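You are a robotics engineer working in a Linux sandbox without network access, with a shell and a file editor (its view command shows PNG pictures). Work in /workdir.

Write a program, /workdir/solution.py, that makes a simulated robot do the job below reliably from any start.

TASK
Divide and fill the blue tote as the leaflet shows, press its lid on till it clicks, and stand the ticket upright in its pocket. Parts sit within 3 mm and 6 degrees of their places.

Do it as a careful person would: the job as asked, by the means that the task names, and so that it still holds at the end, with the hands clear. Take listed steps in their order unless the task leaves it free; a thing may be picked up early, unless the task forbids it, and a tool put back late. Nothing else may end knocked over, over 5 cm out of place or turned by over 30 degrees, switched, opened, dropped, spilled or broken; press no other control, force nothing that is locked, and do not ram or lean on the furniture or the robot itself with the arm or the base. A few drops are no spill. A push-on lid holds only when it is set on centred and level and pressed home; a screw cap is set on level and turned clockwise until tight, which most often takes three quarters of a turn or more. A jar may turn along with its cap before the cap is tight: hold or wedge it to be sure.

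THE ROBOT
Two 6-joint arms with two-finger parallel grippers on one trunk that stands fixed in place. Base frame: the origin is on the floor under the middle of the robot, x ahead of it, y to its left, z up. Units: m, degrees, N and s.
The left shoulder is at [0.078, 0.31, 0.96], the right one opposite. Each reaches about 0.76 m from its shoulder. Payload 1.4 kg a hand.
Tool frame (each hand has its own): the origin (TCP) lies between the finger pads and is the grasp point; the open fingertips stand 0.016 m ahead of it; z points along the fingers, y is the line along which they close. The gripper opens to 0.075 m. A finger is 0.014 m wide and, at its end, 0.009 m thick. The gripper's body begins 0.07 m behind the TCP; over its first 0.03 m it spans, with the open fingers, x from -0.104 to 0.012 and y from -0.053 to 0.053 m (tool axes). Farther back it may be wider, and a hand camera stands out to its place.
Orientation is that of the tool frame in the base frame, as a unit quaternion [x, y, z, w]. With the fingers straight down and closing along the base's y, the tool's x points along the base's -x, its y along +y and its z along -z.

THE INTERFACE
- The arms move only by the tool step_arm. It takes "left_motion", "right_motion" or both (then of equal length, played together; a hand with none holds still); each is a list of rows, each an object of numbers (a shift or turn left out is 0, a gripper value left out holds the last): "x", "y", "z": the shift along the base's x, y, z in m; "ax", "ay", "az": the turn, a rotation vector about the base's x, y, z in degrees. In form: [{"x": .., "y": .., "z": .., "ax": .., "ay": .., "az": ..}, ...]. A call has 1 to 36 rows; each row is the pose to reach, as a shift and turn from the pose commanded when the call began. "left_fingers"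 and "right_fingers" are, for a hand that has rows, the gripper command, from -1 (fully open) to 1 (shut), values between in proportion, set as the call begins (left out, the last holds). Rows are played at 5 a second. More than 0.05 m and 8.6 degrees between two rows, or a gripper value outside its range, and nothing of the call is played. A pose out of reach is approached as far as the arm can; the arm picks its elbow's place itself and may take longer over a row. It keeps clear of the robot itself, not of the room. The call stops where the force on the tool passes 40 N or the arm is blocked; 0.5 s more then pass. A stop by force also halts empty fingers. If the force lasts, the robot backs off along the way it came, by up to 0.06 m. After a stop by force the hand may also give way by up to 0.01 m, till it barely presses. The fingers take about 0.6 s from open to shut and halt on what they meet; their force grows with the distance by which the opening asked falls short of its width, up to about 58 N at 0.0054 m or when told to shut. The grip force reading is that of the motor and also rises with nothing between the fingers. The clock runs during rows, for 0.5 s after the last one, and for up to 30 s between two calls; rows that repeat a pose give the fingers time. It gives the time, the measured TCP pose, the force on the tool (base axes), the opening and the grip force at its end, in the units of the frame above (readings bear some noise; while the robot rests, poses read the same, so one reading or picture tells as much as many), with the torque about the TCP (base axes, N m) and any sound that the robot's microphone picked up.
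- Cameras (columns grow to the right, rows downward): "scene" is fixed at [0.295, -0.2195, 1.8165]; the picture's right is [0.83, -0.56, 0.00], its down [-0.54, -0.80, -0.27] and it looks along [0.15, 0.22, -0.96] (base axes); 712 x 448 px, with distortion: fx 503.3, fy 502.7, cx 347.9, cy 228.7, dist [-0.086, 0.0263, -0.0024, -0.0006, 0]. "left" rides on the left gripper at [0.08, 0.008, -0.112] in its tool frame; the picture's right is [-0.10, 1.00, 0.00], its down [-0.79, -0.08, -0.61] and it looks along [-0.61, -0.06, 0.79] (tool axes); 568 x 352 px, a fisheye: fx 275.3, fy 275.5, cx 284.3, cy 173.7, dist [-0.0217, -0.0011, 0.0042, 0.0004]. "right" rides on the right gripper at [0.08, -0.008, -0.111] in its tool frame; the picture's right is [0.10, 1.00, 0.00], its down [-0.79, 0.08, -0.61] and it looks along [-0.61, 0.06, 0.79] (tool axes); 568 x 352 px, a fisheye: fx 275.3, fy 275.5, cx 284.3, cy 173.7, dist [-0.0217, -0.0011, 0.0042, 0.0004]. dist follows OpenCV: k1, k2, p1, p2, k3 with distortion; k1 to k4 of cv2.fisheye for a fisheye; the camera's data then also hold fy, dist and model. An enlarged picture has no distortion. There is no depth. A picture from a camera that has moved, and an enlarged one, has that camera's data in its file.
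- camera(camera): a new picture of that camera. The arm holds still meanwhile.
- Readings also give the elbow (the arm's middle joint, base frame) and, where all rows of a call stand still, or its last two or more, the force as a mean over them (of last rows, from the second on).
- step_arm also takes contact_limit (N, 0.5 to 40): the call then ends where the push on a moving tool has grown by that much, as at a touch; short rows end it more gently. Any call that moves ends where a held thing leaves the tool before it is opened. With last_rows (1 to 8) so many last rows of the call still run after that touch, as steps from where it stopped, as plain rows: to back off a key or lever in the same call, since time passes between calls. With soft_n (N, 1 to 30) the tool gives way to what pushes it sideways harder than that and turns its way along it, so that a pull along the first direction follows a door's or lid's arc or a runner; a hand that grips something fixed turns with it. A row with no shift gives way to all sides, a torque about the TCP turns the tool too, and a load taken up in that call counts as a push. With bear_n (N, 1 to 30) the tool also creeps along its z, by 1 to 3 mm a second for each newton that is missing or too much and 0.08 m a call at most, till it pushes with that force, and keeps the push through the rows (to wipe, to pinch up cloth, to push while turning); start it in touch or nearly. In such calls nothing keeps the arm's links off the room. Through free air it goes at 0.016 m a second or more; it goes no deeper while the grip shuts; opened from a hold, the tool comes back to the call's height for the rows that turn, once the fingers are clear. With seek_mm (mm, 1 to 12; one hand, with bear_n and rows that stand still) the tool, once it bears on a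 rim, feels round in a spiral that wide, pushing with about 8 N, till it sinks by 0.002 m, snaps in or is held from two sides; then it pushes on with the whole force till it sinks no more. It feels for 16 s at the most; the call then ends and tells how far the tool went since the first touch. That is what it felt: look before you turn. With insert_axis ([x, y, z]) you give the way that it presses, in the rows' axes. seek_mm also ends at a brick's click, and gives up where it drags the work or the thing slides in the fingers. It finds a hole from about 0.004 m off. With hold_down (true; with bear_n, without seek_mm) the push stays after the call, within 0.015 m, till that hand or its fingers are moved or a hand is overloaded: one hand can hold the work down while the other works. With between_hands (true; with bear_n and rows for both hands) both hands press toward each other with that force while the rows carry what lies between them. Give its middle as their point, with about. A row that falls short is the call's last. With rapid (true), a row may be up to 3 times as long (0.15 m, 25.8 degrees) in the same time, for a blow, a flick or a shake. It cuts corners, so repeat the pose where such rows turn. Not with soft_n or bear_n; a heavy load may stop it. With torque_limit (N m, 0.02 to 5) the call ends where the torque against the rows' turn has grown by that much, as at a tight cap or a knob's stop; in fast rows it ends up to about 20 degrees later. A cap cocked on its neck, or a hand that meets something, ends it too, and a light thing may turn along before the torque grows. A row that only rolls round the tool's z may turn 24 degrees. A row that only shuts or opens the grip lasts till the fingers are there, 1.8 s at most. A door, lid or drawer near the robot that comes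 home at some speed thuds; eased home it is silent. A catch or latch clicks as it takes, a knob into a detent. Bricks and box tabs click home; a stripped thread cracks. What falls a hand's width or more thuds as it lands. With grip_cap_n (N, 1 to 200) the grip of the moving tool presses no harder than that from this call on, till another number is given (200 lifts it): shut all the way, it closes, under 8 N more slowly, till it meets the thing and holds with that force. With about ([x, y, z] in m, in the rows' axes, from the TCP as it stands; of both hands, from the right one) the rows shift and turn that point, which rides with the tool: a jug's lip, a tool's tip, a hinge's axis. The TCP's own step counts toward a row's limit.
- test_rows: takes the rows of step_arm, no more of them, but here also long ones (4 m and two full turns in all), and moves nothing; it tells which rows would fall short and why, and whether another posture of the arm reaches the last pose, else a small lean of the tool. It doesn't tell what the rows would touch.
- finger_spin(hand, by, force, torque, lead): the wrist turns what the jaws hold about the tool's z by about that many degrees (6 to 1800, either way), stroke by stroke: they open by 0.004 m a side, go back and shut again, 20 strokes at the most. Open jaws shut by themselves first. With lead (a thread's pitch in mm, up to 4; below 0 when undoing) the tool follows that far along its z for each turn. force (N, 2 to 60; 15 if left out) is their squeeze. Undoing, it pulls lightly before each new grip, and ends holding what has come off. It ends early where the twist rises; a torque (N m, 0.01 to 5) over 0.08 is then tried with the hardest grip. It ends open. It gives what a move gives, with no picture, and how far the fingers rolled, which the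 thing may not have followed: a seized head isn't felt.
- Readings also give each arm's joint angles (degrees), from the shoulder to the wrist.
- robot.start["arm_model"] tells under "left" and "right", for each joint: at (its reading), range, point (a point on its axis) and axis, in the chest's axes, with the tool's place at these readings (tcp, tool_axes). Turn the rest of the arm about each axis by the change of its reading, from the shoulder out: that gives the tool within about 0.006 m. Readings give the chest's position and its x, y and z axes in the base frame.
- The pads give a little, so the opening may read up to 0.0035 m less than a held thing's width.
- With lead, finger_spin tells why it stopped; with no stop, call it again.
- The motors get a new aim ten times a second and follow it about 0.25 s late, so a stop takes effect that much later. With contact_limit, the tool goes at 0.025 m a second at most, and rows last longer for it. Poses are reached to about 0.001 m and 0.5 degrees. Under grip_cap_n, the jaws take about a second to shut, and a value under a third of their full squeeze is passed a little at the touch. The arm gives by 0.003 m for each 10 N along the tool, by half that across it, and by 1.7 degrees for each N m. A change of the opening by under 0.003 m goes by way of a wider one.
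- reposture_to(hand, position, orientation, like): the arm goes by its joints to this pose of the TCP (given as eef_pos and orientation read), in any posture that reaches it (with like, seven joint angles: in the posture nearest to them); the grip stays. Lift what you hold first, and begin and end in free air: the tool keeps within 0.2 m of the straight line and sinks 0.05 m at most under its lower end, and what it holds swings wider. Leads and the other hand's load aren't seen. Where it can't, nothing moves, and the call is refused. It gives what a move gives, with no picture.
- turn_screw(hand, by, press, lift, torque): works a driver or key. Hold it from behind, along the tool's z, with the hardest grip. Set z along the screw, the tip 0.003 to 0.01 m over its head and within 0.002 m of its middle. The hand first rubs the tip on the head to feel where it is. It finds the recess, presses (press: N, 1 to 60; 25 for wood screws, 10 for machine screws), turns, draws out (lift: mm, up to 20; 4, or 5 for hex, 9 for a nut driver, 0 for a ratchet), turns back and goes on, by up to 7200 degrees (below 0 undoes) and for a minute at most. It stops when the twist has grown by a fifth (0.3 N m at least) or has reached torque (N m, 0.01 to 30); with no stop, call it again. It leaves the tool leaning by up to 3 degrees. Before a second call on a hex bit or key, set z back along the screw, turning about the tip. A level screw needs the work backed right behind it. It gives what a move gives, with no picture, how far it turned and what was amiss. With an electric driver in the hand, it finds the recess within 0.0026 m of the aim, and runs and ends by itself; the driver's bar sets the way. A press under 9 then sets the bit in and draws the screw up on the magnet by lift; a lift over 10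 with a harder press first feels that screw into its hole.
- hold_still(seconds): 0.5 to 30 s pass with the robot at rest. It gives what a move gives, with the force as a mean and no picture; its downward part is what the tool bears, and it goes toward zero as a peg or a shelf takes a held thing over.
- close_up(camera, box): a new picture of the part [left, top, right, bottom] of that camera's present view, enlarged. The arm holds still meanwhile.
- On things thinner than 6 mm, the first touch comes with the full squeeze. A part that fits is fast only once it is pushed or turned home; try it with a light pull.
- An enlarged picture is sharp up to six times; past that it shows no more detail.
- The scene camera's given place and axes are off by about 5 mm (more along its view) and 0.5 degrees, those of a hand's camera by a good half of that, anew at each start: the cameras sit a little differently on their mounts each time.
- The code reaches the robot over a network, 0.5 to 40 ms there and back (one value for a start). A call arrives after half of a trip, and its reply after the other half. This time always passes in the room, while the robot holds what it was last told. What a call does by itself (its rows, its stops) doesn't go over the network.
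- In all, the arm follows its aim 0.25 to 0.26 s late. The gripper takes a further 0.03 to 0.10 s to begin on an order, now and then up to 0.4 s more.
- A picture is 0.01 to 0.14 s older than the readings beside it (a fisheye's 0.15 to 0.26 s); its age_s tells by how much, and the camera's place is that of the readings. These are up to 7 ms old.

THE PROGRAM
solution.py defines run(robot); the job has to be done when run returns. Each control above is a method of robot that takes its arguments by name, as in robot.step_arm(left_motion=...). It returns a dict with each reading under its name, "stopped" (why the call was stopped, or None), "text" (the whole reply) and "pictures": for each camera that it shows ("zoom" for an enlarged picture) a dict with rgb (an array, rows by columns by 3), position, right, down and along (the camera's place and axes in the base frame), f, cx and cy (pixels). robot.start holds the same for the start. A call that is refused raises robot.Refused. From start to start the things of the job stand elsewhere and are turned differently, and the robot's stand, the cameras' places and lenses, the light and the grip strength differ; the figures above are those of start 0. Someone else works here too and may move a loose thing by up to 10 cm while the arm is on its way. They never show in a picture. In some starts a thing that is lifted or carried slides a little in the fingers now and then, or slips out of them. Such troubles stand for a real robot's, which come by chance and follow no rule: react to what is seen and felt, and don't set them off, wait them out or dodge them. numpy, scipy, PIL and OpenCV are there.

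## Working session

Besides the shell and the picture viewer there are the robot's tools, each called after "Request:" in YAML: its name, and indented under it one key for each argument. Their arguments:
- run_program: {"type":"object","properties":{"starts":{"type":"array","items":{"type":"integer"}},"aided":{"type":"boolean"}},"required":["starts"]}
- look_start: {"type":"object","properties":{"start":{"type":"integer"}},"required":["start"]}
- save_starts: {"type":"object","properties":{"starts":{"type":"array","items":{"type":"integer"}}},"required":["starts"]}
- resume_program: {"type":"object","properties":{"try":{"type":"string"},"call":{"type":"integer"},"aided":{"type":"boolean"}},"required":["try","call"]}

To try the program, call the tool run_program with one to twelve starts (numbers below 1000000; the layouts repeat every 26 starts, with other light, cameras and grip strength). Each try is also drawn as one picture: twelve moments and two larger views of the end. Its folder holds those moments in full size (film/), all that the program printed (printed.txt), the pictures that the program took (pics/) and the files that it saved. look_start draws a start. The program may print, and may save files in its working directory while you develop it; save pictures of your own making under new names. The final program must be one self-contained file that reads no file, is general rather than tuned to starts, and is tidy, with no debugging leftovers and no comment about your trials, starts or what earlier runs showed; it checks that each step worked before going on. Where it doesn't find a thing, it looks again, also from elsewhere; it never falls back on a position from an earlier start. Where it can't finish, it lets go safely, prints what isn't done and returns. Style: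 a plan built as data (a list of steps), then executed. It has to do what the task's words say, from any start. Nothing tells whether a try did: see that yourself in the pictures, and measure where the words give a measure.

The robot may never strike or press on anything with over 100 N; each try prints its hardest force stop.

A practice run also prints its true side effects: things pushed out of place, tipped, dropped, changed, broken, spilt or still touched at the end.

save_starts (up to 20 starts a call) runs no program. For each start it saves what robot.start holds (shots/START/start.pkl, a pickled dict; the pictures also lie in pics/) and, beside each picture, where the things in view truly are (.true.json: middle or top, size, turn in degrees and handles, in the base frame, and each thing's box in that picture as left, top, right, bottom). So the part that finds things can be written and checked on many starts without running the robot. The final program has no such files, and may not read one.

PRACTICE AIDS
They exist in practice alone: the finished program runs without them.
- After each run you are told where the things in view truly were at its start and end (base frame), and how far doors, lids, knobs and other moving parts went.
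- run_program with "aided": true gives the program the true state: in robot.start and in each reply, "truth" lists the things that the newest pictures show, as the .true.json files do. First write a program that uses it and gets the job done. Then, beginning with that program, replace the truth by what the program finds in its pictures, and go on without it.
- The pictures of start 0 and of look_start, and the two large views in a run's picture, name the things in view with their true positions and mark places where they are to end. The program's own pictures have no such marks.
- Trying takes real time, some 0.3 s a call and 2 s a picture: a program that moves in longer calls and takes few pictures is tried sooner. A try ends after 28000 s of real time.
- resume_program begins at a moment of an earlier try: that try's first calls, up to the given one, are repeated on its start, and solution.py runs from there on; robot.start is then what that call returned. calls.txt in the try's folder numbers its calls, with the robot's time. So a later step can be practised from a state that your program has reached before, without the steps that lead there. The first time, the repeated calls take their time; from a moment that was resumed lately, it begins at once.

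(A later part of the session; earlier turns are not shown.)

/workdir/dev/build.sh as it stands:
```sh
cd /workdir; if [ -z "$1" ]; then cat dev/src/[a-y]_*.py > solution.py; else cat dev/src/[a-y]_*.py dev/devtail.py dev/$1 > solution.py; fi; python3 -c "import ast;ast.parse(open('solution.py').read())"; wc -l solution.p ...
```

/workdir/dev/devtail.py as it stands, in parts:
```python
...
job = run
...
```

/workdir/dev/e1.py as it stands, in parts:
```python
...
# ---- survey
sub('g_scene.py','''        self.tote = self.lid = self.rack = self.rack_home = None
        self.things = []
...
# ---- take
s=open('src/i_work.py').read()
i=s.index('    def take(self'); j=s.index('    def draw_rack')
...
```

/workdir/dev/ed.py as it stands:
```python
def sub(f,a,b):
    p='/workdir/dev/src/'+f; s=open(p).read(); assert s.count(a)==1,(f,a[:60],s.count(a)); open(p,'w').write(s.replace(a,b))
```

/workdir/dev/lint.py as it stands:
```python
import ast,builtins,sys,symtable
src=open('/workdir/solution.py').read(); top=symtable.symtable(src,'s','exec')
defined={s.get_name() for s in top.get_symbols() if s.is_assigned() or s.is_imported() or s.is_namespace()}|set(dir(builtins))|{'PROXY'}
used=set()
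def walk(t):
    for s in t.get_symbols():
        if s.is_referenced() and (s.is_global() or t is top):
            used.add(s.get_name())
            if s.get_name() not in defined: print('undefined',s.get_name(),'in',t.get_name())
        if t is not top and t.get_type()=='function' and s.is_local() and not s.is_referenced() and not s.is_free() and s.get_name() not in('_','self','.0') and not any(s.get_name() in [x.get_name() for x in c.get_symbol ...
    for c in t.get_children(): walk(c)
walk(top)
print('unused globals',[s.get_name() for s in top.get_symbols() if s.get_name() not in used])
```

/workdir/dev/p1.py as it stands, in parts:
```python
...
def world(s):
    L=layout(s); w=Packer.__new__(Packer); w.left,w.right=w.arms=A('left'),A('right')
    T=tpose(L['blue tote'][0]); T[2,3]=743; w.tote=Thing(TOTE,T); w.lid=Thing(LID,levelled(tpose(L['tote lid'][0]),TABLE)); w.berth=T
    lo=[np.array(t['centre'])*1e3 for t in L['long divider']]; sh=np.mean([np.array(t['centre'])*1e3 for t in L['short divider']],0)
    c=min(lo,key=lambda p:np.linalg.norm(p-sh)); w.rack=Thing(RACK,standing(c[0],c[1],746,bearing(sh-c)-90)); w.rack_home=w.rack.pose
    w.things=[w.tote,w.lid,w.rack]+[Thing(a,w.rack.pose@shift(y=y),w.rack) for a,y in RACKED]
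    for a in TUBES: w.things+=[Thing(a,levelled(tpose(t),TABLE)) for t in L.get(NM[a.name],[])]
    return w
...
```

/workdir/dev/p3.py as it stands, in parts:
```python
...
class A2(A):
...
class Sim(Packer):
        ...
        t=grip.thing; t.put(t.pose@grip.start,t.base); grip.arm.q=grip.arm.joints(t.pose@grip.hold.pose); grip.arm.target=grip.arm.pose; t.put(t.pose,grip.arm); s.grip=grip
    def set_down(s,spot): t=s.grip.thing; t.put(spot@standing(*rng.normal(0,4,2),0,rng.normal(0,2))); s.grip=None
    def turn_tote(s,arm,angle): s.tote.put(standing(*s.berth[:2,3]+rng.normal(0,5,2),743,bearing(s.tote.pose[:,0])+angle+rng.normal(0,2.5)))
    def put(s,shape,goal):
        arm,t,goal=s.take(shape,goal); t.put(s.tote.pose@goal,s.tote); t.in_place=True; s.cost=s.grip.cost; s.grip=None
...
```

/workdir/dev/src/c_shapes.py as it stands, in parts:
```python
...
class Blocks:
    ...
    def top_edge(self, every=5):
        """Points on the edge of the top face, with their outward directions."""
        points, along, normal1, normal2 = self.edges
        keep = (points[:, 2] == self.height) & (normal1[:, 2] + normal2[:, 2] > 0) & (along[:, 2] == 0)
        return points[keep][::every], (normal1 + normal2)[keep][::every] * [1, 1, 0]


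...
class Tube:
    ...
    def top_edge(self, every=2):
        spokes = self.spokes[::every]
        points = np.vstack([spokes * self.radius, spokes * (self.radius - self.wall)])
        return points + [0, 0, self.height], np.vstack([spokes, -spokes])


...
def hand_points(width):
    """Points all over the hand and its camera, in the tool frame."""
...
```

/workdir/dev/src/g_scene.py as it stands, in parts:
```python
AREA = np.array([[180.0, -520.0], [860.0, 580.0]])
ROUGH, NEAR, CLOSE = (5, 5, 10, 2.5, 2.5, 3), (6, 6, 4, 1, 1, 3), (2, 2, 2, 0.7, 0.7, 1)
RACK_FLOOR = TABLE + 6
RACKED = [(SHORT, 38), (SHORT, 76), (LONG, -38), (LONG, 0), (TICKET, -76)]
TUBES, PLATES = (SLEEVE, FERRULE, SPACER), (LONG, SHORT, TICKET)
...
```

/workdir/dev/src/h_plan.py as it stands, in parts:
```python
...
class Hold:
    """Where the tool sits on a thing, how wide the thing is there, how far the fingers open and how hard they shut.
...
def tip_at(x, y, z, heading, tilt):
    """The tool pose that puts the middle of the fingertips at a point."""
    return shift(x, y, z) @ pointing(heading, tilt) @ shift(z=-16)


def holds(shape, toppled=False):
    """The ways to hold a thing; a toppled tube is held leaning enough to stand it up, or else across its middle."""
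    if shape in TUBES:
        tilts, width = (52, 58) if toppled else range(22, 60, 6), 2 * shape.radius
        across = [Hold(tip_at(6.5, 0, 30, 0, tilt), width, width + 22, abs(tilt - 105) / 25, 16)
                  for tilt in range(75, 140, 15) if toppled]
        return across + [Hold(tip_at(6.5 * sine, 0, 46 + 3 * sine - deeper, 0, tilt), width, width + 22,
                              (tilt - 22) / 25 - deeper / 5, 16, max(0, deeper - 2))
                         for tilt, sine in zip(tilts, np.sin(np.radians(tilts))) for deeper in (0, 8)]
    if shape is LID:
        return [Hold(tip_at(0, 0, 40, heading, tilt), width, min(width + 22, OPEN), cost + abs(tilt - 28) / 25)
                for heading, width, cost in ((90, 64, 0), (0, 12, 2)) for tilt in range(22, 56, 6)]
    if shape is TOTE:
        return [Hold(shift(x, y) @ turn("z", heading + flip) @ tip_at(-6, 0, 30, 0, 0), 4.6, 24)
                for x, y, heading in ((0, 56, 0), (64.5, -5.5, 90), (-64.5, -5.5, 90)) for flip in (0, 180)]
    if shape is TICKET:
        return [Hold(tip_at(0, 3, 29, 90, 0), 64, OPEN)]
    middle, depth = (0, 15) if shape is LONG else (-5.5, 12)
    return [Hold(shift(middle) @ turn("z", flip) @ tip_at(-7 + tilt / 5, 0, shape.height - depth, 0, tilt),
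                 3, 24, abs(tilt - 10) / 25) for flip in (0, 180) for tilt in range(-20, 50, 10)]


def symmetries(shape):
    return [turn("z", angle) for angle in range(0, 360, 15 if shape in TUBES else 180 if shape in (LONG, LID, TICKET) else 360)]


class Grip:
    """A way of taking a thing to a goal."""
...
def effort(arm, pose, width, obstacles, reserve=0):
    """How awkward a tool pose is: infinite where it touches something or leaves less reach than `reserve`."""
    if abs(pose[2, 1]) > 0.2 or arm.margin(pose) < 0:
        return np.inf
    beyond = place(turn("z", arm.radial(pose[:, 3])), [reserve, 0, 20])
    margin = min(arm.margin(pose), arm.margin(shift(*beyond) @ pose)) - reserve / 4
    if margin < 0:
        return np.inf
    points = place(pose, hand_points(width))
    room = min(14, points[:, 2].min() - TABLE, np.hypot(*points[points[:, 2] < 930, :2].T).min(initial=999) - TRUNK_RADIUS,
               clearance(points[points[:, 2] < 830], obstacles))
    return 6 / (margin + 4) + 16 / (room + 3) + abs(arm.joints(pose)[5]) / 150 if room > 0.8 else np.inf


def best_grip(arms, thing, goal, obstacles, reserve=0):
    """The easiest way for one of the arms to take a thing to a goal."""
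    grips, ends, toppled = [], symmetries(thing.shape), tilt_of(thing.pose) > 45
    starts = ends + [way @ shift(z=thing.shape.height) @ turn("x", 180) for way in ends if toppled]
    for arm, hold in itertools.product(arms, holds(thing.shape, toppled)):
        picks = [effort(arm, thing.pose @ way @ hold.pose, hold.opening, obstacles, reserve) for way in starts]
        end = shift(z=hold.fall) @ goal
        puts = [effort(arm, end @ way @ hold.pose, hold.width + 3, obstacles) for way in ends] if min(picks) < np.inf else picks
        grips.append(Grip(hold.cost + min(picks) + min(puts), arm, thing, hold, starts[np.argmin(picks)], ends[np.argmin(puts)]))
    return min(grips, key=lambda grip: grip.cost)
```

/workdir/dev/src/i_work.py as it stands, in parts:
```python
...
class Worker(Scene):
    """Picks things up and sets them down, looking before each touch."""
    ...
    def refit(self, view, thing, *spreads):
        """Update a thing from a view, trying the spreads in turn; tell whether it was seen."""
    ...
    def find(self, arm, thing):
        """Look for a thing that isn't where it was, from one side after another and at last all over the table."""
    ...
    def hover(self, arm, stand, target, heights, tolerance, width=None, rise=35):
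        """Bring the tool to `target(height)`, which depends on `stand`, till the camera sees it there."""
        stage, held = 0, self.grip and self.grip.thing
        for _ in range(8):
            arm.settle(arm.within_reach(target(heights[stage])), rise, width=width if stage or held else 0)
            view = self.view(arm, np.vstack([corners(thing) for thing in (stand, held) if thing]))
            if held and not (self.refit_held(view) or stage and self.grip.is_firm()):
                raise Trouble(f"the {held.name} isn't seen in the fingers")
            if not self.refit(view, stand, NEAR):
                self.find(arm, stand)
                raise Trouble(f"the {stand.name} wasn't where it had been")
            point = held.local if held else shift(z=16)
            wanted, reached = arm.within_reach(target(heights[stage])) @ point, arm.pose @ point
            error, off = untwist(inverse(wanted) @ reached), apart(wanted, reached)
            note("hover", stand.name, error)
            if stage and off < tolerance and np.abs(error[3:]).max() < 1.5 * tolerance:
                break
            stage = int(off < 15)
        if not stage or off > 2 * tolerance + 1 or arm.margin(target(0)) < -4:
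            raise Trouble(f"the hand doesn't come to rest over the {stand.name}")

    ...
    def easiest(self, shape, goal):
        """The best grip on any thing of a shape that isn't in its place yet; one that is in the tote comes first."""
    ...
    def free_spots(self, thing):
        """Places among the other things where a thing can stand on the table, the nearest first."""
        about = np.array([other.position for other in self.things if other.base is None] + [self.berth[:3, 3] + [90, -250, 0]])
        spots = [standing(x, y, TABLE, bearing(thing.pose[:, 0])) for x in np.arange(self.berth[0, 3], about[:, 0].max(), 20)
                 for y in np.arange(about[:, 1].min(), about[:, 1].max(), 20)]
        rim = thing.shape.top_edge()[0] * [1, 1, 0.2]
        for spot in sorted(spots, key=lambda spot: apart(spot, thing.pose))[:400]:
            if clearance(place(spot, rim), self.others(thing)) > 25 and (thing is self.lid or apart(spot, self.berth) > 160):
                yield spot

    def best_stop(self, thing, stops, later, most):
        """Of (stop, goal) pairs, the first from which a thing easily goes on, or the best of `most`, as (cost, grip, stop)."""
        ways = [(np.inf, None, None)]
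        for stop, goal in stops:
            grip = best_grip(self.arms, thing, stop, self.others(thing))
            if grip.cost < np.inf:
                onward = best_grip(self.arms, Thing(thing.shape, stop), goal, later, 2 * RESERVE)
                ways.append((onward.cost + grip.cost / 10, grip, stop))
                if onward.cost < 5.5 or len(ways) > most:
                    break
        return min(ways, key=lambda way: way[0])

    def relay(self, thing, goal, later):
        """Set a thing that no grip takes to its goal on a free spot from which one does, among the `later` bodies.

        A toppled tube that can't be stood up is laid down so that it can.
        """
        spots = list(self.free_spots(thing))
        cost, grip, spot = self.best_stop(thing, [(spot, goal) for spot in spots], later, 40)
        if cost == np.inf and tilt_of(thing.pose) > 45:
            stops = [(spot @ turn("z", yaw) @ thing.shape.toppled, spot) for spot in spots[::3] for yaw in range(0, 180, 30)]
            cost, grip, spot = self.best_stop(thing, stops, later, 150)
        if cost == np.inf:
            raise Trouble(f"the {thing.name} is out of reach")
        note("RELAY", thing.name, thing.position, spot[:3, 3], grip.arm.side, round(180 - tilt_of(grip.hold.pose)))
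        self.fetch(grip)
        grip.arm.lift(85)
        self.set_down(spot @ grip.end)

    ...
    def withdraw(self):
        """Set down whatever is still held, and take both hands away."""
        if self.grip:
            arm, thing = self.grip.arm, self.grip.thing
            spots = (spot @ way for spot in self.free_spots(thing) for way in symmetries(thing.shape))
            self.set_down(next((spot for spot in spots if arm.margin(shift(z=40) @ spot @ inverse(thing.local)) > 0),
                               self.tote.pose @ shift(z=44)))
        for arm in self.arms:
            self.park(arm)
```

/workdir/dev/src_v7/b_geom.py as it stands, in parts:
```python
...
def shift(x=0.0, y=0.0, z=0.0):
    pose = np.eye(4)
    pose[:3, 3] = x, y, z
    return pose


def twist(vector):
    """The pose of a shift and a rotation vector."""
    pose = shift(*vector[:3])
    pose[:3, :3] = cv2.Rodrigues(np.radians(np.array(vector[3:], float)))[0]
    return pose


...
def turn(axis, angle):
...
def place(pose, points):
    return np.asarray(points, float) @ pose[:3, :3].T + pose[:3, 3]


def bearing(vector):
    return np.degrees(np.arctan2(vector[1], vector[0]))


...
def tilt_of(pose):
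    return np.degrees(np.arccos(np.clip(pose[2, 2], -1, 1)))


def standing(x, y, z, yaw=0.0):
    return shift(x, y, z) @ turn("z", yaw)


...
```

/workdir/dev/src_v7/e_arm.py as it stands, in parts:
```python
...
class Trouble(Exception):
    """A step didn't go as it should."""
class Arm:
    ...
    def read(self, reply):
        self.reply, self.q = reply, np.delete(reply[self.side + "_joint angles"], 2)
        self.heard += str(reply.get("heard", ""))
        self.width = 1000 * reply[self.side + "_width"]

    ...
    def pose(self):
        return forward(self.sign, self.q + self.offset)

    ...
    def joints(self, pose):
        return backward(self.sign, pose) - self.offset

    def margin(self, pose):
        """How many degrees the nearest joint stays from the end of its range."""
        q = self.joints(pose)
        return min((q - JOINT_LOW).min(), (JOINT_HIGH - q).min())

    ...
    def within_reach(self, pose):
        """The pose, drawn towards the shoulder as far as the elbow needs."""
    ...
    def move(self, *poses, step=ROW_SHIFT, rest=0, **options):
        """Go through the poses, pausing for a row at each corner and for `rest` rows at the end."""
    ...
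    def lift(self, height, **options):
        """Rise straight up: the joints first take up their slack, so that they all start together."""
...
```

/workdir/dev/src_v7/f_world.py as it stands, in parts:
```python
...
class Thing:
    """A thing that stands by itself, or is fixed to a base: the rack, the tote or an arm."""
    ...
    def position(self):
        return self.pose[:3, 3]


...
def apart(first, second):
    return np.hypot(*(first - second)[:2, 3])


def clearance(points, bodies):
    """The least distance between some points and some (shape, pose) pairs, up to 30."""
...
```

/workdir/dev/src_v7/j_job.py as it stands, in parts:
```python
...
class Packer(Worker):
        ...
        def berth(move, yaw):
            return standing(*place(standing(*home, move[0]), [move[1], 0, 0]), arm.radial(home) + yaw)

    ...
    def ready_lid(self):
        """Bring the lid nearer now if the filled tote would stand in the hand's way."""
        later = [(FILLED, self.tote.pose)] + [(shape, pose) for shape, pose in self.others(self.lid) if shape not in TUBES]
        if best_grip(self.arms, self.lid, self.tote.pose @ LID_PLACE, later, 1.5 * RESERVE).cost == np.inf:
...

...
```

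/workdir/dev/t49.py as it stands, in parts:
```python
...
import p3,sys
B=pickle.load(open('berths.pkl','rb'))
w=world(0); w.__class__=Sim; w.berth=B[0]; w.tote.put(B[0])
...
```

```bash
cd /workdir/dev && python3 - <<'E'
from ed import sub
sub('i_work.py','''        spots = [standing(x, y, TABLE, bearing(thing.pose[:, 0])) for x in np.arange(self.berth[0, 3], about[:, 0].max(), 20)
                 for y in np.arange(about[:, 1].min(), about[:, 1].max(), 20)]
        rim = thing.shape.top_edge()[0] * [1, 1, 0.2]
        for spot in sorted(spots, key=lambda spot: apart(spot, thing.pose))[:400]:
            if clearance(place(spot, rim), self.others(thing)) > 25 and (thing is self.lid or apart(spot, self.berth) > 160):
                yield spot
''','''        yaws = np.add((0, -25, 25, -45, 45) if thing is self.lid else (0,), bearing(thing.pose[:, 0]))
        spots = [standing(x, y, TABLE, yaw) for x in np.arange(self.berth[0, 3], about[:, 0].max(), 20)
                 for y in np.arange(about[:, 1].min(), about[:, 1].max(), 20) for yaw in yaws]
        rim, others = thing.shape.top_edge()[0] * [1, 1, 0.2], self.others(thing)
        far = max(place(thing.pose, rim)[:, 0].max(), about[:, 0].max() + 20)
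        for spot in sorted(spots, key=lambda spot: apart(spot, thing.pose))[:400 * len(yaws)]:
            points = place(spot, rim)
            if points[:, 0].max() <= far and clearance(points, others) > 22 and (thing is self.lid or apart(spot, self.berth) > 160):
                yield spot
''')
E
cat > t50.py <<'E'
from p3 import *
import p3,sys
B=pickle.load(open('berths.pkl','rb'))
for k in range(10):
    rng=p3.rng=np.random.default_rng(k); w=world(0); w.__class__=Sim; w.berth=B[0]; log=[]
    core.note=lambda *a: log.append(a)
    g=standing(*rng.normal(0,8,2),0,rng.normal(0,1.5))
    for t in w.things:
        if t.base is None: t.put(g@t.pose)
    w.berth=g@B[0]
    for a in w.arms: a.__class__=A2; a.offset=rng.normal(0,1.2,6)
    w.tote.put(w.berth@standing(*rng.normal(0,4,2),0,rng.normal(0,2.5))); t0=time.time()
    try:
        w.ready_lid(); later = [(FILLED, w.tote.pose)] + [(shape, pose) for shape, pose in w.others(w.lid) if shape not in TUBES]
        print(k,[l[2:] for l in log],round(bearing(w.lid.pose[:,0])),best_grip(w.arms, w.lid, w.tote.pose @ LID_PLACE, later, 0).cost,'%ds'%(time.time()-t0))
    except Trouble as e: print(k,e,w.lid.position,best_grip(w.arms,w.lid,w.lid.pose,w.others(w.lid)).cost)
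E
python3 t50.py
```

```text
0 the lid is out of reach [654.06   0.89 740.  ] inf
1 [(array([655.82,   3.22, 740.  ]), array([633.19,  64.15, 740.  ]), 'left', 52)] -116 3.5795673503392145 0s
2 [(array([654.38, -20.24, 740.  ]), array([632.02, -56.86, 740.  ]), 'right', 46)] -91 3.836685348294976 0s
3 [(array([669.39, -22.3 , 740.  ]), array([ 646.74, -121.65,  740.  ]), 'right', 52)] -66 2.8594834665441398 0s
4 [(array([647.56,  18.04, 740.  ]), array([624.66,  54.95, 740.  ]), 'left', 46)] -91 3.839362902145928 0s
5 [(array([646.51, -23.84, 740.  ]), array([624.09, -21.01, 740.  ]), 'right', 46)] -69 3.5445816658918305 0s
6 [(array([659.37, -38.39, 740.  ]), array([638.19, -87.04, 740.  ]), 'right', 46)] -98 4.277190205838934 0s
7 the lid is out of reach [652.93 -11.3  740.  ] inf
8 [(array([638.36, -42.95, 740.  ]), array([616.44, -36.2 , 740.  ]), 'right', 40)] -93 4.2848128105638885 0s
9 [(array([645.57, -35.36, 740.  ]), array([623.82, -27.5 , 740.  ]), 'right', 46)] -70 4.15820624947922 0s
```

```bash
cd /workdir/dev && cat > t51.py <<'E'
from p3 import *
import p3,sys
B=pickle.load(open('berths.pkl','rb'))
for k in (0,7):
    rng=p3.rng=np.random.default_rng(k); w=world(0); w.__class__=Sim; w.berth=B[0]; log=[]
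    g=standing(*rng.normal(0,8,2),0,rng.normal(0,1.5))
    for t in w.things:
        if t.base is None: t.put(g@t.pose)
    w.berth=g@B[0]
    for a in w.arms: a.__class__=A2; a.offset=rng.normal(0,1.2,6)
    w.tote.put(w.berth@standing(*rng.normal(0,4,2),0,rng.normal(0,2.5)))
    for arm in w.arms:
        for tilt in range(40,62,3):
            for way in symmetries(LID):
                pose=w.lid.pose@way@tip_at(0,0,40,90,tilt)
                if pose[0,2]>0:
                    pts=place(pose,hand_points(75)); o=[(round(clearance(pts,[b])),b[0].name) for b in w.others(w.lid)]
                    print(k,arm.side,tilt,np.round(arm.joints(pose)),round(arm.margin(pose),1),round(arm.margin(shift(z=20)@pose),1),min(o))
E
python3 t51.py
```

```text
0 left 40 [ 30.  85.  13.  44. 107.  24.] -20.7 -20.7 (25, 'tote')
0 left 43 [ 30.  86.  13.  40. 109.  23.] -20.7 -20.7 (17, 'tote')
0 left 46 [ 31.  77.  33.  26. 110.  23.] -0.7 -3.0 (9, 'tote')
0 left 49 [ 31.  73.  44.  17. 111.  22.] 9.7 8.5 (2, 'tote')
0 left 52 [ 32.  70.  51.  10. 113.  21.] 17.1 16.4 (0, 'tote')
0 left 55 [ 32.  68.  57.   3. 114.  20.] 23.0 22.6 (0, 'tote')
0 left 58 [ 33.  67.  62.  -4. 115.  19.] 27.9 27.7 (0, 'tote')
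0 left 61 [ 33.  66.  66. -11. 116.  18.] 32.0 32.1 (-1, 'tote')
0 right 40 [ 32.  86.  14.  49. 110.  27.] -20.3 -20.3 (25, 'tote')
0 right 43 [ 33.  86.  14.  45. 112.  26.] -20.3 -20.3 (17, 'tote')
0 right 46 [ 33.  80.  28.  34. 113.  25.] -5.5 -8.9 (9, 'tote')
0 right 49 [ 33.  75.  41.  24. 115.  25.] 6.8 5.4 (2, 'tote')
0 right 52 [ 34.  72.  49.  16. 116.  24.] 14.7 13.9 (0, 'tote')
0 right 55 [ 34.  70.  55.   9. 117.  23.] 20.9 20.4 (0, 'tote')
0 right 58 [ 35.  68.  60.   2. 119.  21.] 26.0 25.8 (0, 'tote')
0 right 61 [ 35.  68.  64.  -4. 120.  20.] 30.2 30.3 (-1, 'tote')
7 left 40 [ 32.  85.  15.  45. 106.  23.] -19.1 -19.1 (25, 'tote')
7 left 43 [ 33.  86.  15.  41. 108.  23.] -19.1 -19.1 (17, 'tote')
7 left 46 [ 33.  80.  29.  31. 109.  22.] -5.1 -8.7 (9, 'tote')
7 left 49 [ 33.  75.  42.  20. 110.  21.] 7.7 6.4 (2, 'tote')
7 left 52 [ 34.  72.  50.  12. 112.  20.] 15.9 15.1 (0, 'tote')
7 left 55 [ 34.  70.  56.   5. 113.  19.] 22.2 21.7 (-1, 'tote')
7 left 58 [ 35.  68.  61.  -2. 114.  18.] 27.3 27.2 (-1, 'tote')
7 left 61 [ 35.  67.  66.  -8. 116.  17.] 31.6 31.7 (-1, 'tote')
7 right 40 [ 31.  84.  13.  46. 111.  26.] -20.7 -20.7 (25, 'tote')
7 right 43 [ 31.  85.  13.  43. 113.  25.] -20.7 -20.7 (17, 'tote')
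7 right 46 [ 31.  74.  36.  27. 114.  24.] 2.0 -0.1 (9, 'tote')
7 right 49 [ 32.  71.  45.  19. 116.  24.] 11.4 10.2 (2, 'tote')
7 right 52 [ 32.  68.  52.  12. 117.  23.] 18.3 17.6 (0, 'tote')
7 right 55 [ 33.  67.  58.   5. 119.  22.] 24.0 23.5 (-1, 'tote')
7 right 58 [ 33.  65.  63.  -2. 120.  20.] 28.7 28.5 (-1, 'tote')
7 right 61 [ 34.  65.  67.  -8. 121.  19.] 32.7 32.7 (-1, 'tote')
```

```bash
cd /workdir/dev && python3 - <<'E'
from ed import sub
sub('h_plan.py','''        return [Hold(tip_at(0, 0, 40, heading, tilt), width, min(width + 22, OPEN), cost + abs(tilt - 28) / 25)
                for heading, width, cost in ((90, 64, 0), (0, 12, 2)) for tilt in range(22, 56, 6)]''','''        return [Hold(tip_at(0, 0, np.clip(20 + tilt / 2, 40, 45), heading, tilt), width, min(width + 22, OPEN), cost + abs(tilt - 28) / 25)
                for heading, width, cost in ((90, 64, 0), (0, 12, 2)) for tilt in (22, 28, 34, 40, 44, 47, 50, 53)]''')
E
sed -i 's/for k in range(10)/for k in range(24)/' t50.py; python3 t50.py | cut -c1-140; timeout 500 python3 t46.py "range(0,8)"
```

```text
0 [(array([654.06,   0.89, 740.  ]), array([631.35,  60.84, 740.  ]), 'left', 47)] -91 4.830150957535565 1s
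1 [(array([655.82,   3.22, 740.  ]), array([633.19,  64.15, 740.  ]), 'left', 47)] -91 4.007066909811795 1s
2 [(array([654.38, -20.24, 740.  ]), array([632.02, -56.86, 740.  ]), 'right', 47)] -91 3.836685348294976 0s
3 [(array([669.39, -22.3 , 740.  ]), array([626.74,  38.35, 740.  ]), 'right', 50)] -46 5.205075361597529 0s
4 [(array([647.56,  18.04, 740.  ]), array([624.66,  54.95, 740.  ]), 'left', 44)] -91 3.839362902145928 0s
5 [(array([646.51, -23.84, 740.  ]), array([624.09, -21.01, 740.  ]), 'right', 44)] -69 3.5445816658918305 0s
6 [(array([659.37, -38.39, 740.  ]), array([638.19, -87.04, 740.  ]), 'right', 47)] -98 4.277190205838934 0s
7 [(array([652.93, -11.3 , 740.  ]), array([610.51,  11.62, 740.  ]), 'right', 47)] -71 4.1535137426384034 0s
8 [(array([638.36, -42.95, 740.  ]), array([616.44, -36.2 , 740.  ]), 'right', 44)] -93 4.2848128105638885 0s
9 [(array([645.57, -35.36, 740.  ]), array([623.82, -27.5 , 740.  ]), 'right', 44)] -70 4.15820624947922 0s
10 [(array([643.85, -28.16, 740.  ]), array([621.65, -23.5 , 740.  ]), 'right', 44)] -70 3.805435082389783 0s
11 [(array([653.23,  22.82, 740.  ]), array([630.39,  60.99, 740.  ]), 'left', 47)] -92 4.317968799250826 0s
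12 [(array([653.  ,  12.05, 740.  ]), array([630.26,  51.68, 740.  ]), 'left', 47)] -90 4.868365141521212 0s
13 [(array([667.63, -17.25, 740.  ]), array([644.85, -78.28, 740.  ]), 'right', 50)] -88 3.736849248520836 1s
14 [(array([657.64, -43.72, 740.  ]), array([635.84, -36.18, 740.  ]), 'right', 44)] -66 4.070959322297027 0s
15 [(array([641.61,  -9.76, 740.  ]), array([618.97, -49.03, 740.  ]), 'right', 44)] -94 3.376754380722816 0s
16 [(array([648.25,  13.82, 740.  ]), array([625.44,  52.54, 740.  ]), 'left', 44)] -93 3.8823818061451894 0s
17 [(array([661.62, -15.52, 740.  ]), array([639.31,  48.3 , 740.  ]), 'left', 53)] -116 4.315416254996519 0s
18 [(array([649.6 ,  -6.52, 740.  ]), array([626.88,  53.32, 740.  ]), 'left', 50)] -91 4.79458768532591 0s
19 [(array([650.1 ,   6.06, 740.  ]), array([627.45,  46.72, 740.  ]), 'left', 47)] -93 4.7679660713723395 0s
20 [(array([650.02,  24.51, 740.  ]), array([627.15,  22.18, 740.  ]), 'left', 44)] -118 4.656846970684304 0s
21 [(array([654.74, -27.43, 740.  ]), array([633.06, -79.08, 740.  ]), 'right', 47)] -93 4.245001715285193 0s
22 [(array([641.13, -40.89, 740.  ]), array([619.19, -34.35, 740.  ]), 'right', 44)] -69 3.0181532260130353 0s
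23 [(array([657.41,  -8.25, 740.  ]), array([614.92,  33.94, 740.  ]), 'right', 50)] -48 4.585523518743225 1s
0 ['./3s', './1s', 'r105/3s', './3s', 'FAIL(black [585 112] 1)/5s', 'r90/2s']
1 ['./0s', 'l120+l52/2s', './2s', 'l120/5s']
2 ['./3s', 'r105/4s', './2s', './0s', './0s', 'l105/4s']
3 ['./4s', './0s', './0s', './3s', './0s']Traceback (most recent call last):
  File "/workdir/dev/t46.py", line 23, in <module>
    else: w.put(*step[2:])
          ~~~~~^^^^^^^^^^^
  File "/workdir/dev/p3.py", line 13, in put
    arm,t,goal=s.take(shape,goal); t.put(s.tote.pose@goal,s.tote); t.in_place=True; s.cost=s.grip.cost; s.grip=None
               ~~~~~~^^^^^^^^^^^^
  File "/workdir/dev/src/i_work.py", line 156, in take
    self.relay(grip.thing, self.tote.pose @ goal, self.others(grip.thing))
    ~~~~~~~~~~^^^^^^^^^^^^^^^^^^^^^^^^^^^^^^^^^^^^^^^^^^^^^^^^^^^^^^^^^^^^
  File "/workdir/dev/src/i_work.py", line 229, in relay
    raise Trouble(f"the {thing.name} is out of reach")
core.Trouble: the chrome ferrule is out of reach
```

```bash
cd /workdir/dev && cat > t52.py <<'E'
from p3 import *
import p3,sys
B=pickle.load(open('berths.pkl','rb'))
for k in range(8):
    rng=p3.rng=np.random.default_rng(k); w=world(4); w.__class__=Sim; w.berth=B[4]; log=[]
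    core.note=lambda *a: log.append(a) if a[0]=='RELAY' else 0
    for a in w.arms: a.__class__=A2; a.offset=rng.normal(0,1.2,6)
    w.tote.put(w.berth@standing(*rng.normal(0,4,2),0,rng.normal(0,2.5))); t0=time.time()
    try:
        for i,step in enumerate(PLAN[4:17]): w.put(*step[2:])
        print(k,'ok',[l[1:] for l in log])
    except Trouble as e:
        print(k,e,i,[(t.name,np.round(t.position[:2]),best_grip(w.arms,t,t.pose,w.others(t)).cost) for t in w.things if t.base is None])
E
python3 t52.py | cut -c1-600
```

```text
0 ok []
1 ok []
2 ok []
3 ok []
4 ok []
5 ok []
6 ok []
7 ok []
```

```bash
cd /workdir/dev && cat > t46.py <<'E'
from p3 import *
import p3,sys
B=pickle.load(open('berths.pkl','rb')); tot=[]; fails=[]
for seed in eval(sys.argv[1]):
    rng=p3.rng=np.random.default_rng(seed)
    w=world(seed%26); w.__class__=Sim; log=[]
    core.note=lambda *a: log.append('%s%s'%(a[4][0],a[5])) if a[0]=='RELAY' else None
    for a in w.arms: a.__class__=A2
    w.berth=B[seed%26]; w.tote.put(w.berth); w.ready_lid(); out=[]
    for part in [p for p in w.things if p.shape in (LONG,SHORT)]:
        goal=PLACES[part.shape][sum(p.in_place for p in w.things if p.shape is part.shape)]; part.put(w.tote.pose@goal,w.tote); part.in_place=True
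    for i,step in enumerate(PLAN[8:17]):
        shape=step[2]; log.clear(); t0=time.time()
        if rng.random()<.5:
            g=w.easiest(shape,step[3]); t=g.thing
            if tilt_of(t.pose)<45:
              for _ in range(99):
                p=standing(*t.position[:2]+rng.normal(0,30,2),740,rng.uniform(0,360))@shape.toppled
                pts=place(p,[[0,0,z] for z in range(0,61,10)])
                if clearance(pts,w.others(t))>shape.radius: break
              t.put(p)
        lying=[t for t in w.things if t.shape is shape and tilt_of(t.pose)>45]
        try:
            w.put(*step[2:])
            if any(t.in_place for t in lying): out.append('+'.join(log) or '.')
        except Trouble as e:
            t=w.easiest(shape,step[3]).thing
            out.append('FAIL(%s %s %d %s)'%(shape.colour,np.round(t.position[:2]).astype(int),best_grip(w.arms,t,t.pose,w.others(t)).cost<99,log))
            fails.append(([(o.name,o.pose,o is t) for o in w.things],seed))
            t.put(w.tote.pose@step[3],w.tote); t.in_place=True
    print(seed,' '.join(out),flush=True); tot+=out
print(len(tot),sum('FAIL' in o for o in tot)); pickle.dump(fails,open('/tmp/fails%s.pkl'%sys.argv[2],'wb'))
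E
(timeout 560 python3 t46.py "range(0,13)" a > /tmp/a.txt 2>&1 &) ; timeout 560 python3 t46.py "range(13,26)" b; sleep 15; cat /tmp/a.txt
```

```text
13 r52 r120 l120
14 . r120+r90 r90
15 . l105 r90
16 . r105 r58
17 . FAIL(chrome [270 -89] 1 []) r105 r105+r58
18 r105 FAIL(chrome [401  25] 0 []) r120
19 r75 r105+r52 r120 r105
20 r105 r105 l105
21 . l105 .
22 FAIL(red [461   9] 0 ['l120']) . . FAIL(black [661  20] 0 [])
23 FAIL(red [580  42] 0 []) . FAIL(chrome [653  85] 0 []) .
24 l120+r52 FAIL(chrome [406  84] 0 []) r90 .
25 r120+r105 FAIL(red [541 -83] 0 []) .
44 8
0 r90 . r90 FAIL(black [556  66] 0 [])
1 . FAIL(chrome [601 -17] 0 []) r90 .
2 . r105 .
3 r105 r105 . .
4 . l120 .
5 r120 l135 r105
6 . r90 FAIL(black [539 -61] 0 ['l105', 'r120']) l105
7 FAIL(chrome [ 339 -237] 0 []) r90 r90
8 l105 . l135 .
9 r52 l105 r105
10 r75 FAIL(chrome [604   3] 0 []) .
11 r105+r52 FAIL(red [ 569 -101] 0 []) . .
12 r120 FAIL(red [561  -1] 0 []) . r105 . r90+r90
48 7
```

```bash
cd /workdir/dev && cat > t53.py <<'E'
from p3 import *
F=pickle.load(open('/tmp/failsa.pkl','rb'))+pickle.load(open('/tmp/failsb.pkl','rb'))
arms=[A2('left'),A2('right')]
for things,seed in F:
    t=[Thing(SH[n],p) for n,p,me in things if me][0]; O=[(SH[n],p) for n,p,me in things if not me]
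    c=t.pose@shift(z=30)
    near=[o for o in O if apart(o[1],c)<200]
    free=best_grip(arms,t,t.pose,[]).cost
    bl=[(o[0].name,int(apart(o[1],c))) for o in near if best_grip(arms,t,t.pose,[x for x in O if x is not o]).cost<99]
    w=2*t.shape.radius; h0=core.holds; res=[]
    for gap,x,zs,step in ((10,6.5,(30,),15),(10,2,(30,),15),(22,6.5,(12,30,48),15),(10,3,(12,30,48),15),(10,3,(12,30,48),8)):
        core.holds=lambda s,tp:[Hold(tip_at(x,0,z,0,tilt),w,w+gap) for tilt in range(60,146,step) for z in zs]
        res.append(int(best_grip(arms,t,t.pose,O).cost<99))
    core.holds=h0
    print(seed,t.name,np.round(c[:2,3]),round(bearing(t.pose[:,2])%180),'free %.1f'%free,bl,res)
E
python3 t53.py
```

```text
0 black tube [533.  86.] 140 free inf [] [0, 0, 0, 0, 0]
1 chrome ferrule [602. -47.] 91 free inf [] [0, 0, 0, 0, 0]
6 black tube [560. -82.] 136 free inf [] [0, 1, 1, 1, 1]
7 chrome ferrule [ 369. -236.] 2 free 3.8 [('black tube', 38)] [0, 0, 1, 1, 1]
10 chrome ferrule [618. -24.] 118 free 6.9 [] [0, 0, 0, 0, 0]
11 red sleeve [ 540. -111.] 18 free inf [] [0, 0, 0, 0, 0]
12 red sleeve [572.  26.] 68 free 5.1 [('chrome ferrule', 74)] [0, 1, 1, 1, 1]
17 chrome ferrule [300. -89.] 179 free 3.8 [('tote', 164), ('short divider', 166), ('short divider', 165), ('long divider', 151), ('long divider', 188), ('red sleeve', 130), ('red sleeve', 139), ('red sleeve', 134), ('chrome ferrule', 170), ('black tube', 136), ('black tube', 166)] [1, 1, 1, 1, 1]
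18 chrome ferrule [431.  30.] 9 free 4.0 [('tote', 107)] [0, 0, 1, 1, 1]
22 red sleeve [484. -10.] 140 free inf [] [0, 1, 0, 1, 1]
22 black tube [670.  -9.] 107 free inf [] [0, 0, 0, 0, 0]
23 red sleeve [598.  18.] 127 free 4.9 [] [0, 0, 1, 1, 1]
23 chrome ferrule [624.  94.] 164 free inf [] [0, 0, 0, 0, 0]
24 chrome ferrule [435.  92.] 15 free 4.1 [('tote', 116)] [1, 1, 1, 1, 1]
25 red sleeve [ 561. -105.] 133 free inf [] [0, 1, 0, 1, 1]
```

```bash
cd /workdir/dev && python3 - <<'E'
from ed import sub
sub('h_plan.py','''def symmetries(shape):
    return [turn("z", angle) for angle in range(0, 360, 15 if shape in TUBES else 180 if shape in (LONG, LID, TICKET) else 360)]
''','''def symmetries(shape, pose):
    """The turns that leave a thing at that pose as it is."""
    ways = [turn("z", angle) for angle in range(0, 360, 15 if shape in TUBES else 180 if shape in (LONG, LID, TICKET) else 360)]
    return ways + [way @ shift(z=shape.height) @ turn("x", 180) for way in ways if tilt_of(pose) > 45]
''')
sub('h_plan.py','''    grips, ends, toppled = [], symmetries(thing.shape), tilt_of(thing.pose) > 45
    starts = ends + [way @ shift(z=thing.shape.height) @ turn("x", 180) for way in ends if toppled]
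    for arm, hold in itertools.product(arms, holds(thing.shape, toppled)):''','''    grips, starts, ends = [], symmetries(thing.shape, thing.pose), symmetries(thing.shape, goal)
    for arm, hold in itertools.product(arms, holds(thing.shape, tilt_of(thing.pose) > 45)):''')
sub('i_work.py','for way in symmetries(thing.shape))','for way in symmetries(thing.shape, spot))')
E
sed -i 's/symmetries(LID)/symmetries(LID,np.eye(4))/' t51.py; python3 t53.py
```

```text
0 black tube [533.  86.] 140 free 5.0 [('tote', 115), ('lid', 181), ('rack', 145), ('short divider', 115), ('short divider', 120), ('long divider', 102), ('long divider', 139), ('ticket', 158), ('red sleeve', 81), ('red sleeve', 85), ('red sleeve', 98), ('chrome ferrule', 133), ('chrome ferrule', 121), ('chrome ferrule', 123), ('black tube', 155), ('black tube', 157)] [1, 1, 1, 1, 1]
1 chrome ferrule [602. -47.] 91 free inf [] [0, 0, 0, 0, 0]
6 black tube [560. -82.] 136 free 7.2 [('lid', 174), ('red sleeve', 190), ('chrome ferrule', 191)] [1, 1, 1, 1, 1]
7 chrome ferrule [ 369. -236.] 2 free 3.8 [('black tube', 38)] [0, 0, 1, 1, 1]
10 chrome ferrule [618. -24.] 118 free 6.9 [] [0, 0, 0, 0, 0]
11 red sleeve [ 540. -111.] 18 free 2.9 [('chrome ferrule', 52)] [1, 1, 0, 1, 1]
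12 red sleeve [572.  26.] 68 free 5.1 [('chrome ferrule', 74)] [0, 1, 1, 1, 1]
17 chrome ferrule [300. -89.] 179 free 3.8 [('tote', 164), ('short divider', 166), ('short divider', 165), ('long divider', 151), ('long divider', 188), ('red sleeve', 130), ('red sleeve', 139), ('red sleeve', 134), ('chrome ferrule', 170), ('black tube', 136), ('black tube', 166)] [1, 1, 1, 1, 1]
18 chrome ferrule [431.  30.] 9 free 4.0 [('tote', 107)] [0, 0, 1, 1, 1]
22 red sleeve [484. -10.] 140 free inf [] [1, 1, 0, 1, 1]
22 black tube [670.  -9.] 107 free inf [] [0, 0, 0, 0, 0]
23 red sleeve [598.  18.] 127 free 4.9 [] [0, 0, 1, 1, 1]
23 chrome ferrule [624.  94.] 164 free 5.1 [('chrome ferrule', 154)] [0, 1, 0, 1, 1]
24 chrome ferrule [435.  92.] 15 free 4.1 [('tote', 116)] [1, 1, 1, 1, 1]
25 red sleeve [ 561. -105.] 133 free inf [] [0, 1, 0, 1, 1]
```

```bash
cd /workdir/dev && python3 - <<'E'
from ed import sub
sub('h_plan.py','''    """The turns that leave a thing at that pose as it is."""
    ways = [turn("z", angle) for angle in range(0, 360, 15 if shape in TUBES else 180 if shape in (LONG, LID, TICKET) else 360)]
    return ways + [way @ shift(z=shape.height) @ turn("x", 180) for way in ways if tilt_of(pose) > 45]
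''','''    """The turns that leave a thing as it is; for a toppled tube, those that let the hand come from above."""
    ways = [turn("z", angle) for angle in range(0, 360, 15 if shape in TUBES else 180 if shape in (LONG, LID, TICKET) else 360)]
    if tilt_of(pose) < 45:
        return ways
    return [way @ flip for way in ways if (pose @ way)[2, 0] < -0.82 for flip in (np.eye(4), shift(z=shape.height) @ turn("x", 180))]
''')
sub('h_plan.py','''        across = [Hold(tip_at(6.5, 0, 30, 0, tilt), width, width + 22, abs(tilt - 105) / 25, 16)
                  for tilt in range(75, 140, 15) if toppled]''','''        across = [Hold(tip_at(4, 0, z, 0, tilt), width, width + gap, abs(tilt - 105) / 25 + abs(z - 30) / 16 + 40 / gap, 16)
                  for tilt in range(75, 140, 15) for z in (14, 30, 46) for gap in (10, 22) if toppled]''')
sub('h_plan.py','''    if abs(pose[2, 1]) > 0.2 or arm.margin(pose) < 0:''','''    if arm.margin(pose) < 0:''')
sub('h_plan.py','''    return 6 / (margin + 4) + 16 / (room + 3) + abs(arm.joints(pose)[5]) / 150 if room > 0.8 else np.inf''','''    askew = abs(arm.joints(pose)[5]) / 150 + 12 * pose[2, 1]**2
    return 6 / (margin + 4) + 16 / (room + 3) + askew if room > 0.8 else np.inf''')
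s=open('src/h_plan.py').read(); i=s.index('def best_grip(')
open('src/h_plan.py','w').write(s[:i]+'''def best_grips(arms, thing, goals, obstacles, reserve=0):
    """For each goal, the easiest way for one of the arms to take a thing there."""
    def easiest(arm, hold, pose, width, reserve=0):
        return min(((effort(arm, pose @ way @ hold.pose, width, obstacles, reserve), way) for way in symmetries(thing.shape, pose)),
                   key=lambda pair: pair[0])

    picks = [(arm, hold, *easiest(arm, hold, thing.pose, hold.opening, reserve))
             for arm, hold in itertools.product(arms, holds(thing.shape, tilt_of(thing.pose) > 45))]
    for goal in goals:
        grips = [Grip(np.inf, None, thing, None, None, None)]
        for arm, hold, cost, start in picks:
            if cost < np.inf:
                more, end = easiest(arm, hold, shift(z=hold.fall) @ goal, hold.width + 3)
                grips.append(Grip(hold.cost + cost + more, arm, thing, hold, start, end))
        yield min(grips, key=lambda grip: grip.cost)


def best_grip(arms, thing, goal, obstacles, reserve=0):
    return next(best_grips(arms, thing, [goal], obstacles, reserve))
''')
sub('i_work.py','''        for stop, goal in stops:
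            grip = best_grip(self.arms, thing, stop, self.others(thing))
            if grip.cost''','''        for (stop, goal), grip in zip(stops, best_grips(self.arms, thing, (stop for stop, _ in stops), self.others(thing))):
            if grip.cost''')
sub('i_work.py','''later, 150)''','''later, 60)''')
E
sed -i 's/print(seed,\x27 \x27.join(out),flush=True)/print(seed,\x27 \x27.join(out),"%ds"%(time.time()-T0),flush=True)/; s/^    w=world(seed%26);/    T0=time.time(); w=world(seed%26);/' t46.py
(timeout 570 python3 t46.py "range(0,13)" a > /tmp/a.txt 2>&1 &) ; timeout 560 python3 t46.py "range(13,26)" b; sleep 10; cat /tmp/a.txt
```

```text
13 r52 r120 r105 54s
14 . r120 . 33s
15 . l105 r105 42s
16 . r105 r58 29s
17 . FAIL(chrome [ 452 -251] 1 ['r90', 'r105']) r90 . 47s
18 r105 l90 r135+r75 44s
19 r75 r105+r52 r135 r105 72s
20 r105 r105 l90 80s
21 . l105 . 47s
22 l120+r105 r105+r90 r135+r90 FAIL(black [521 -15] 0 ['r135']) 99s
0 r105 . r105 l120 55s
1 . r105 . r120 30s
2 . r105 . 29s
3 r105 r105 . . 41s
4 . l120 . 50s
5 r120 r105 r105 60s
6 . r105 FAIL(black [344 236] 1 []) r120+r58 101s
7 r120 r105 34s
8 l105 . r120 . 82s
9 r52 l105 r105 37s
10 r105 FAIL(chrome [604   3] 0 []) . 25s
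```

```bash
cd /workdir/dev && sed -i 's/t.put(spot@standing(\*rng.normal(0,4,2),0,rng.normal(0,2)))/t.put(shift(*spot[:2,3]+rng.normal(0,4,2))@turn("z",rng.normal(0,2))@shift(*-spot[:2,3])@spot)/' p3.py && python3 - <<'E'
from ed import sub
sub('i_work.py','''            if not self.refit(view, stand, NEAR):
                self.find(arm, stand)''','''            if not self.refit(view, stand, NEAR if tilt_of(stand.pose) < 45 else LYING):
                self.find(arm, stand)''')
sub('g_scene.py','''ROUGH, NEAR, CLOSE = (5, 5, 10, 2.5, 2.5, 3), (6, 6, 4, 1, 1, 3), (2, 2, 2, 0.7, 0.7, 1)
''','''ROUGH, NEAR, CLOSE = (5, 5, 10, 2.5, 2.5, 3), (6, 6, 4, 1, 1, 3), (2, 2, 2, 0.7, 0.7, 1)
LYING = 3, 6, 6, 3, 0.7, 0.1
''')
E
(timeout 570 python3 t46.py "[17,6]" a > /tmp/a.txt 2>&1 &) ; timeout 560 python3 t46.py "[22,23]" b; cat /tmp/a.txt; cat x15.py
```

```text
22 l120 . . FAIL(black [661  20] 0 []) 28s
23 l120+r52 l120 r120 64s
7 1
17 . r90 r105 r105 48s
LOUD=('FOUND','RELAY','DROP','FEW','DRAW','CASE')
def main(robot):
    rng=np.random.default_rng(int(abs(robot.start['left_eef_pos'][0])*1e4)); kind=KINDS[min(KINDS,key=lambda k:abs(k-tote_x(robot)))]
    w=Packer(robot)
    def do(*steps):
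        for st in steps: assert attempt(robot,w,*st)
    def drop(shape,goal,where,height=0):
        try:
            arm,t,goal=w.take(shape,goal)
            if where=='tote': arm.settle(w.tote.pose@shift(*rng.normal(0,4,2),height)@goal@twist([0,0,0,*rng.normal(0,2,3)])@inverse(t.local))
            if where=='mid':
                end=w.tote.pose@shift(z=110)@goal@inverse(t.local); q=arm.q+(arm.joints(end)-arm.q)*height; arm.play(arm.rows_to(arm.q,q),None); arm.target=arm.pose
            arm.play([arm.q+[2,0,0,0,0,0]*np.array(where=='mid')]*2,arm.width+5)
        except Trouble as e:
            print(e)
            if not w.grip: return
            arm,t=w.grip.arm,w.grip.thing
        w.grip=None; t.put(levelled(t.pose,TABLE)); arm.target=arm.pose
        V=w.circle(arm,t.position,ALL_ROUND,150)
        for v in V: v.fit(alone(shape),t.pose,CLOSE,w.others(t))
        note('CASE',t.name,where,[v.n for v in V]); w.things.remove(t)
    do(*PLAN[:3]); P=PLACES
    if kind==1:
        drop(LONG,P[LONG][0],'mid',.45); drop(LONG,P[LONG][1],'tote',55); drop(SHORT,P[SHORT][0],'lift')
        drop(SPACER,P[SPACER][0],'mid',.6); drop(FERRULE,P[FERRULE][0],'mid',.3)
    if kind==2:
        do(*PLAN[3:5]); drop(SHORT,P[SHORT][0],'mid',.4); drop(SHORT,P[SHORT][1],'tote',55); drop(SPACER,P[SPACER][0],'mid',.7); drop(FERRULE,P[FERRULE][0],'mid',.7); drop(TICKET,cornered(1,28,20),'lift')
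    if kind==3:
        do(*PLAN[3:8]); drop(SLEEVE,P[SLEEVE][1],'tote',70); drop(FERRULE,P[FERRULE][0],'tote',70); drop(SPACER,P[SPACER][2],'tote',70); drop(FERRULE,P[FERRULE][2],'tote',70); drop(LID,LID_PLACE,'tote',40)
    if kind==4:
        drop(LONG,P[LONG][0],'lift'); drop(SPACER,P[SPACER][0],'mid',.5); drop(FERRULE,P[FERRULE][0],'mid',.5); drop(SLEEVE,P[SLEEVE][0],'mid',.8); drop(LID,LID_PLACE,'mid',.4)
def tote_x(robot): return [t for t in robot.start['truth'] if t['name']=='blue tote'][0]['centre'][1]*1e3
KINDS={189:1,63:2,152:3,140:4,71:1,177:2,146:3,-13:4}
```

```bash
cd /workdir/dev && cat > x16.py <<'E'
LOUD=('FOUND','RELAY','DROP','FEW','DRAW')
_take=Worker.take; DONE=set()
def take(self,shape,goal):
    fresh=not self.grip
    arm,t,g=_take(self,shape,goal)
    key=(shape.name,int(goal[0,3]))
    if fresh and shape in TUBES and key not in DONE and key[1]!=-43:
        DONE.add(key); rng=np.random.default_rng(PROXY.n)
        p=shift(z=-45)@arm.target; c=(p@t.local@shift(z=30))[:3,3]
        arm.move(arm.within_reach(shift(*c)@turn('z',rng.uniform(-60,60))@twist([0,0,0,*rng.normal(0,1,2)*[25,8],0])@shift(*-c)@shift(z=10)@p),rest=2)
        arm.grip(arm.width+6); arm.lift(50)
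        raise Trouble('forced')
    return arm,t,g
Worker.take=take
def main(robot): job(robot)
E
sh build.sh x16.py; python3 lint.py | grep -v "unused local"
```

```text
1660 solution.py
unused globals ['save', 'restore']
```

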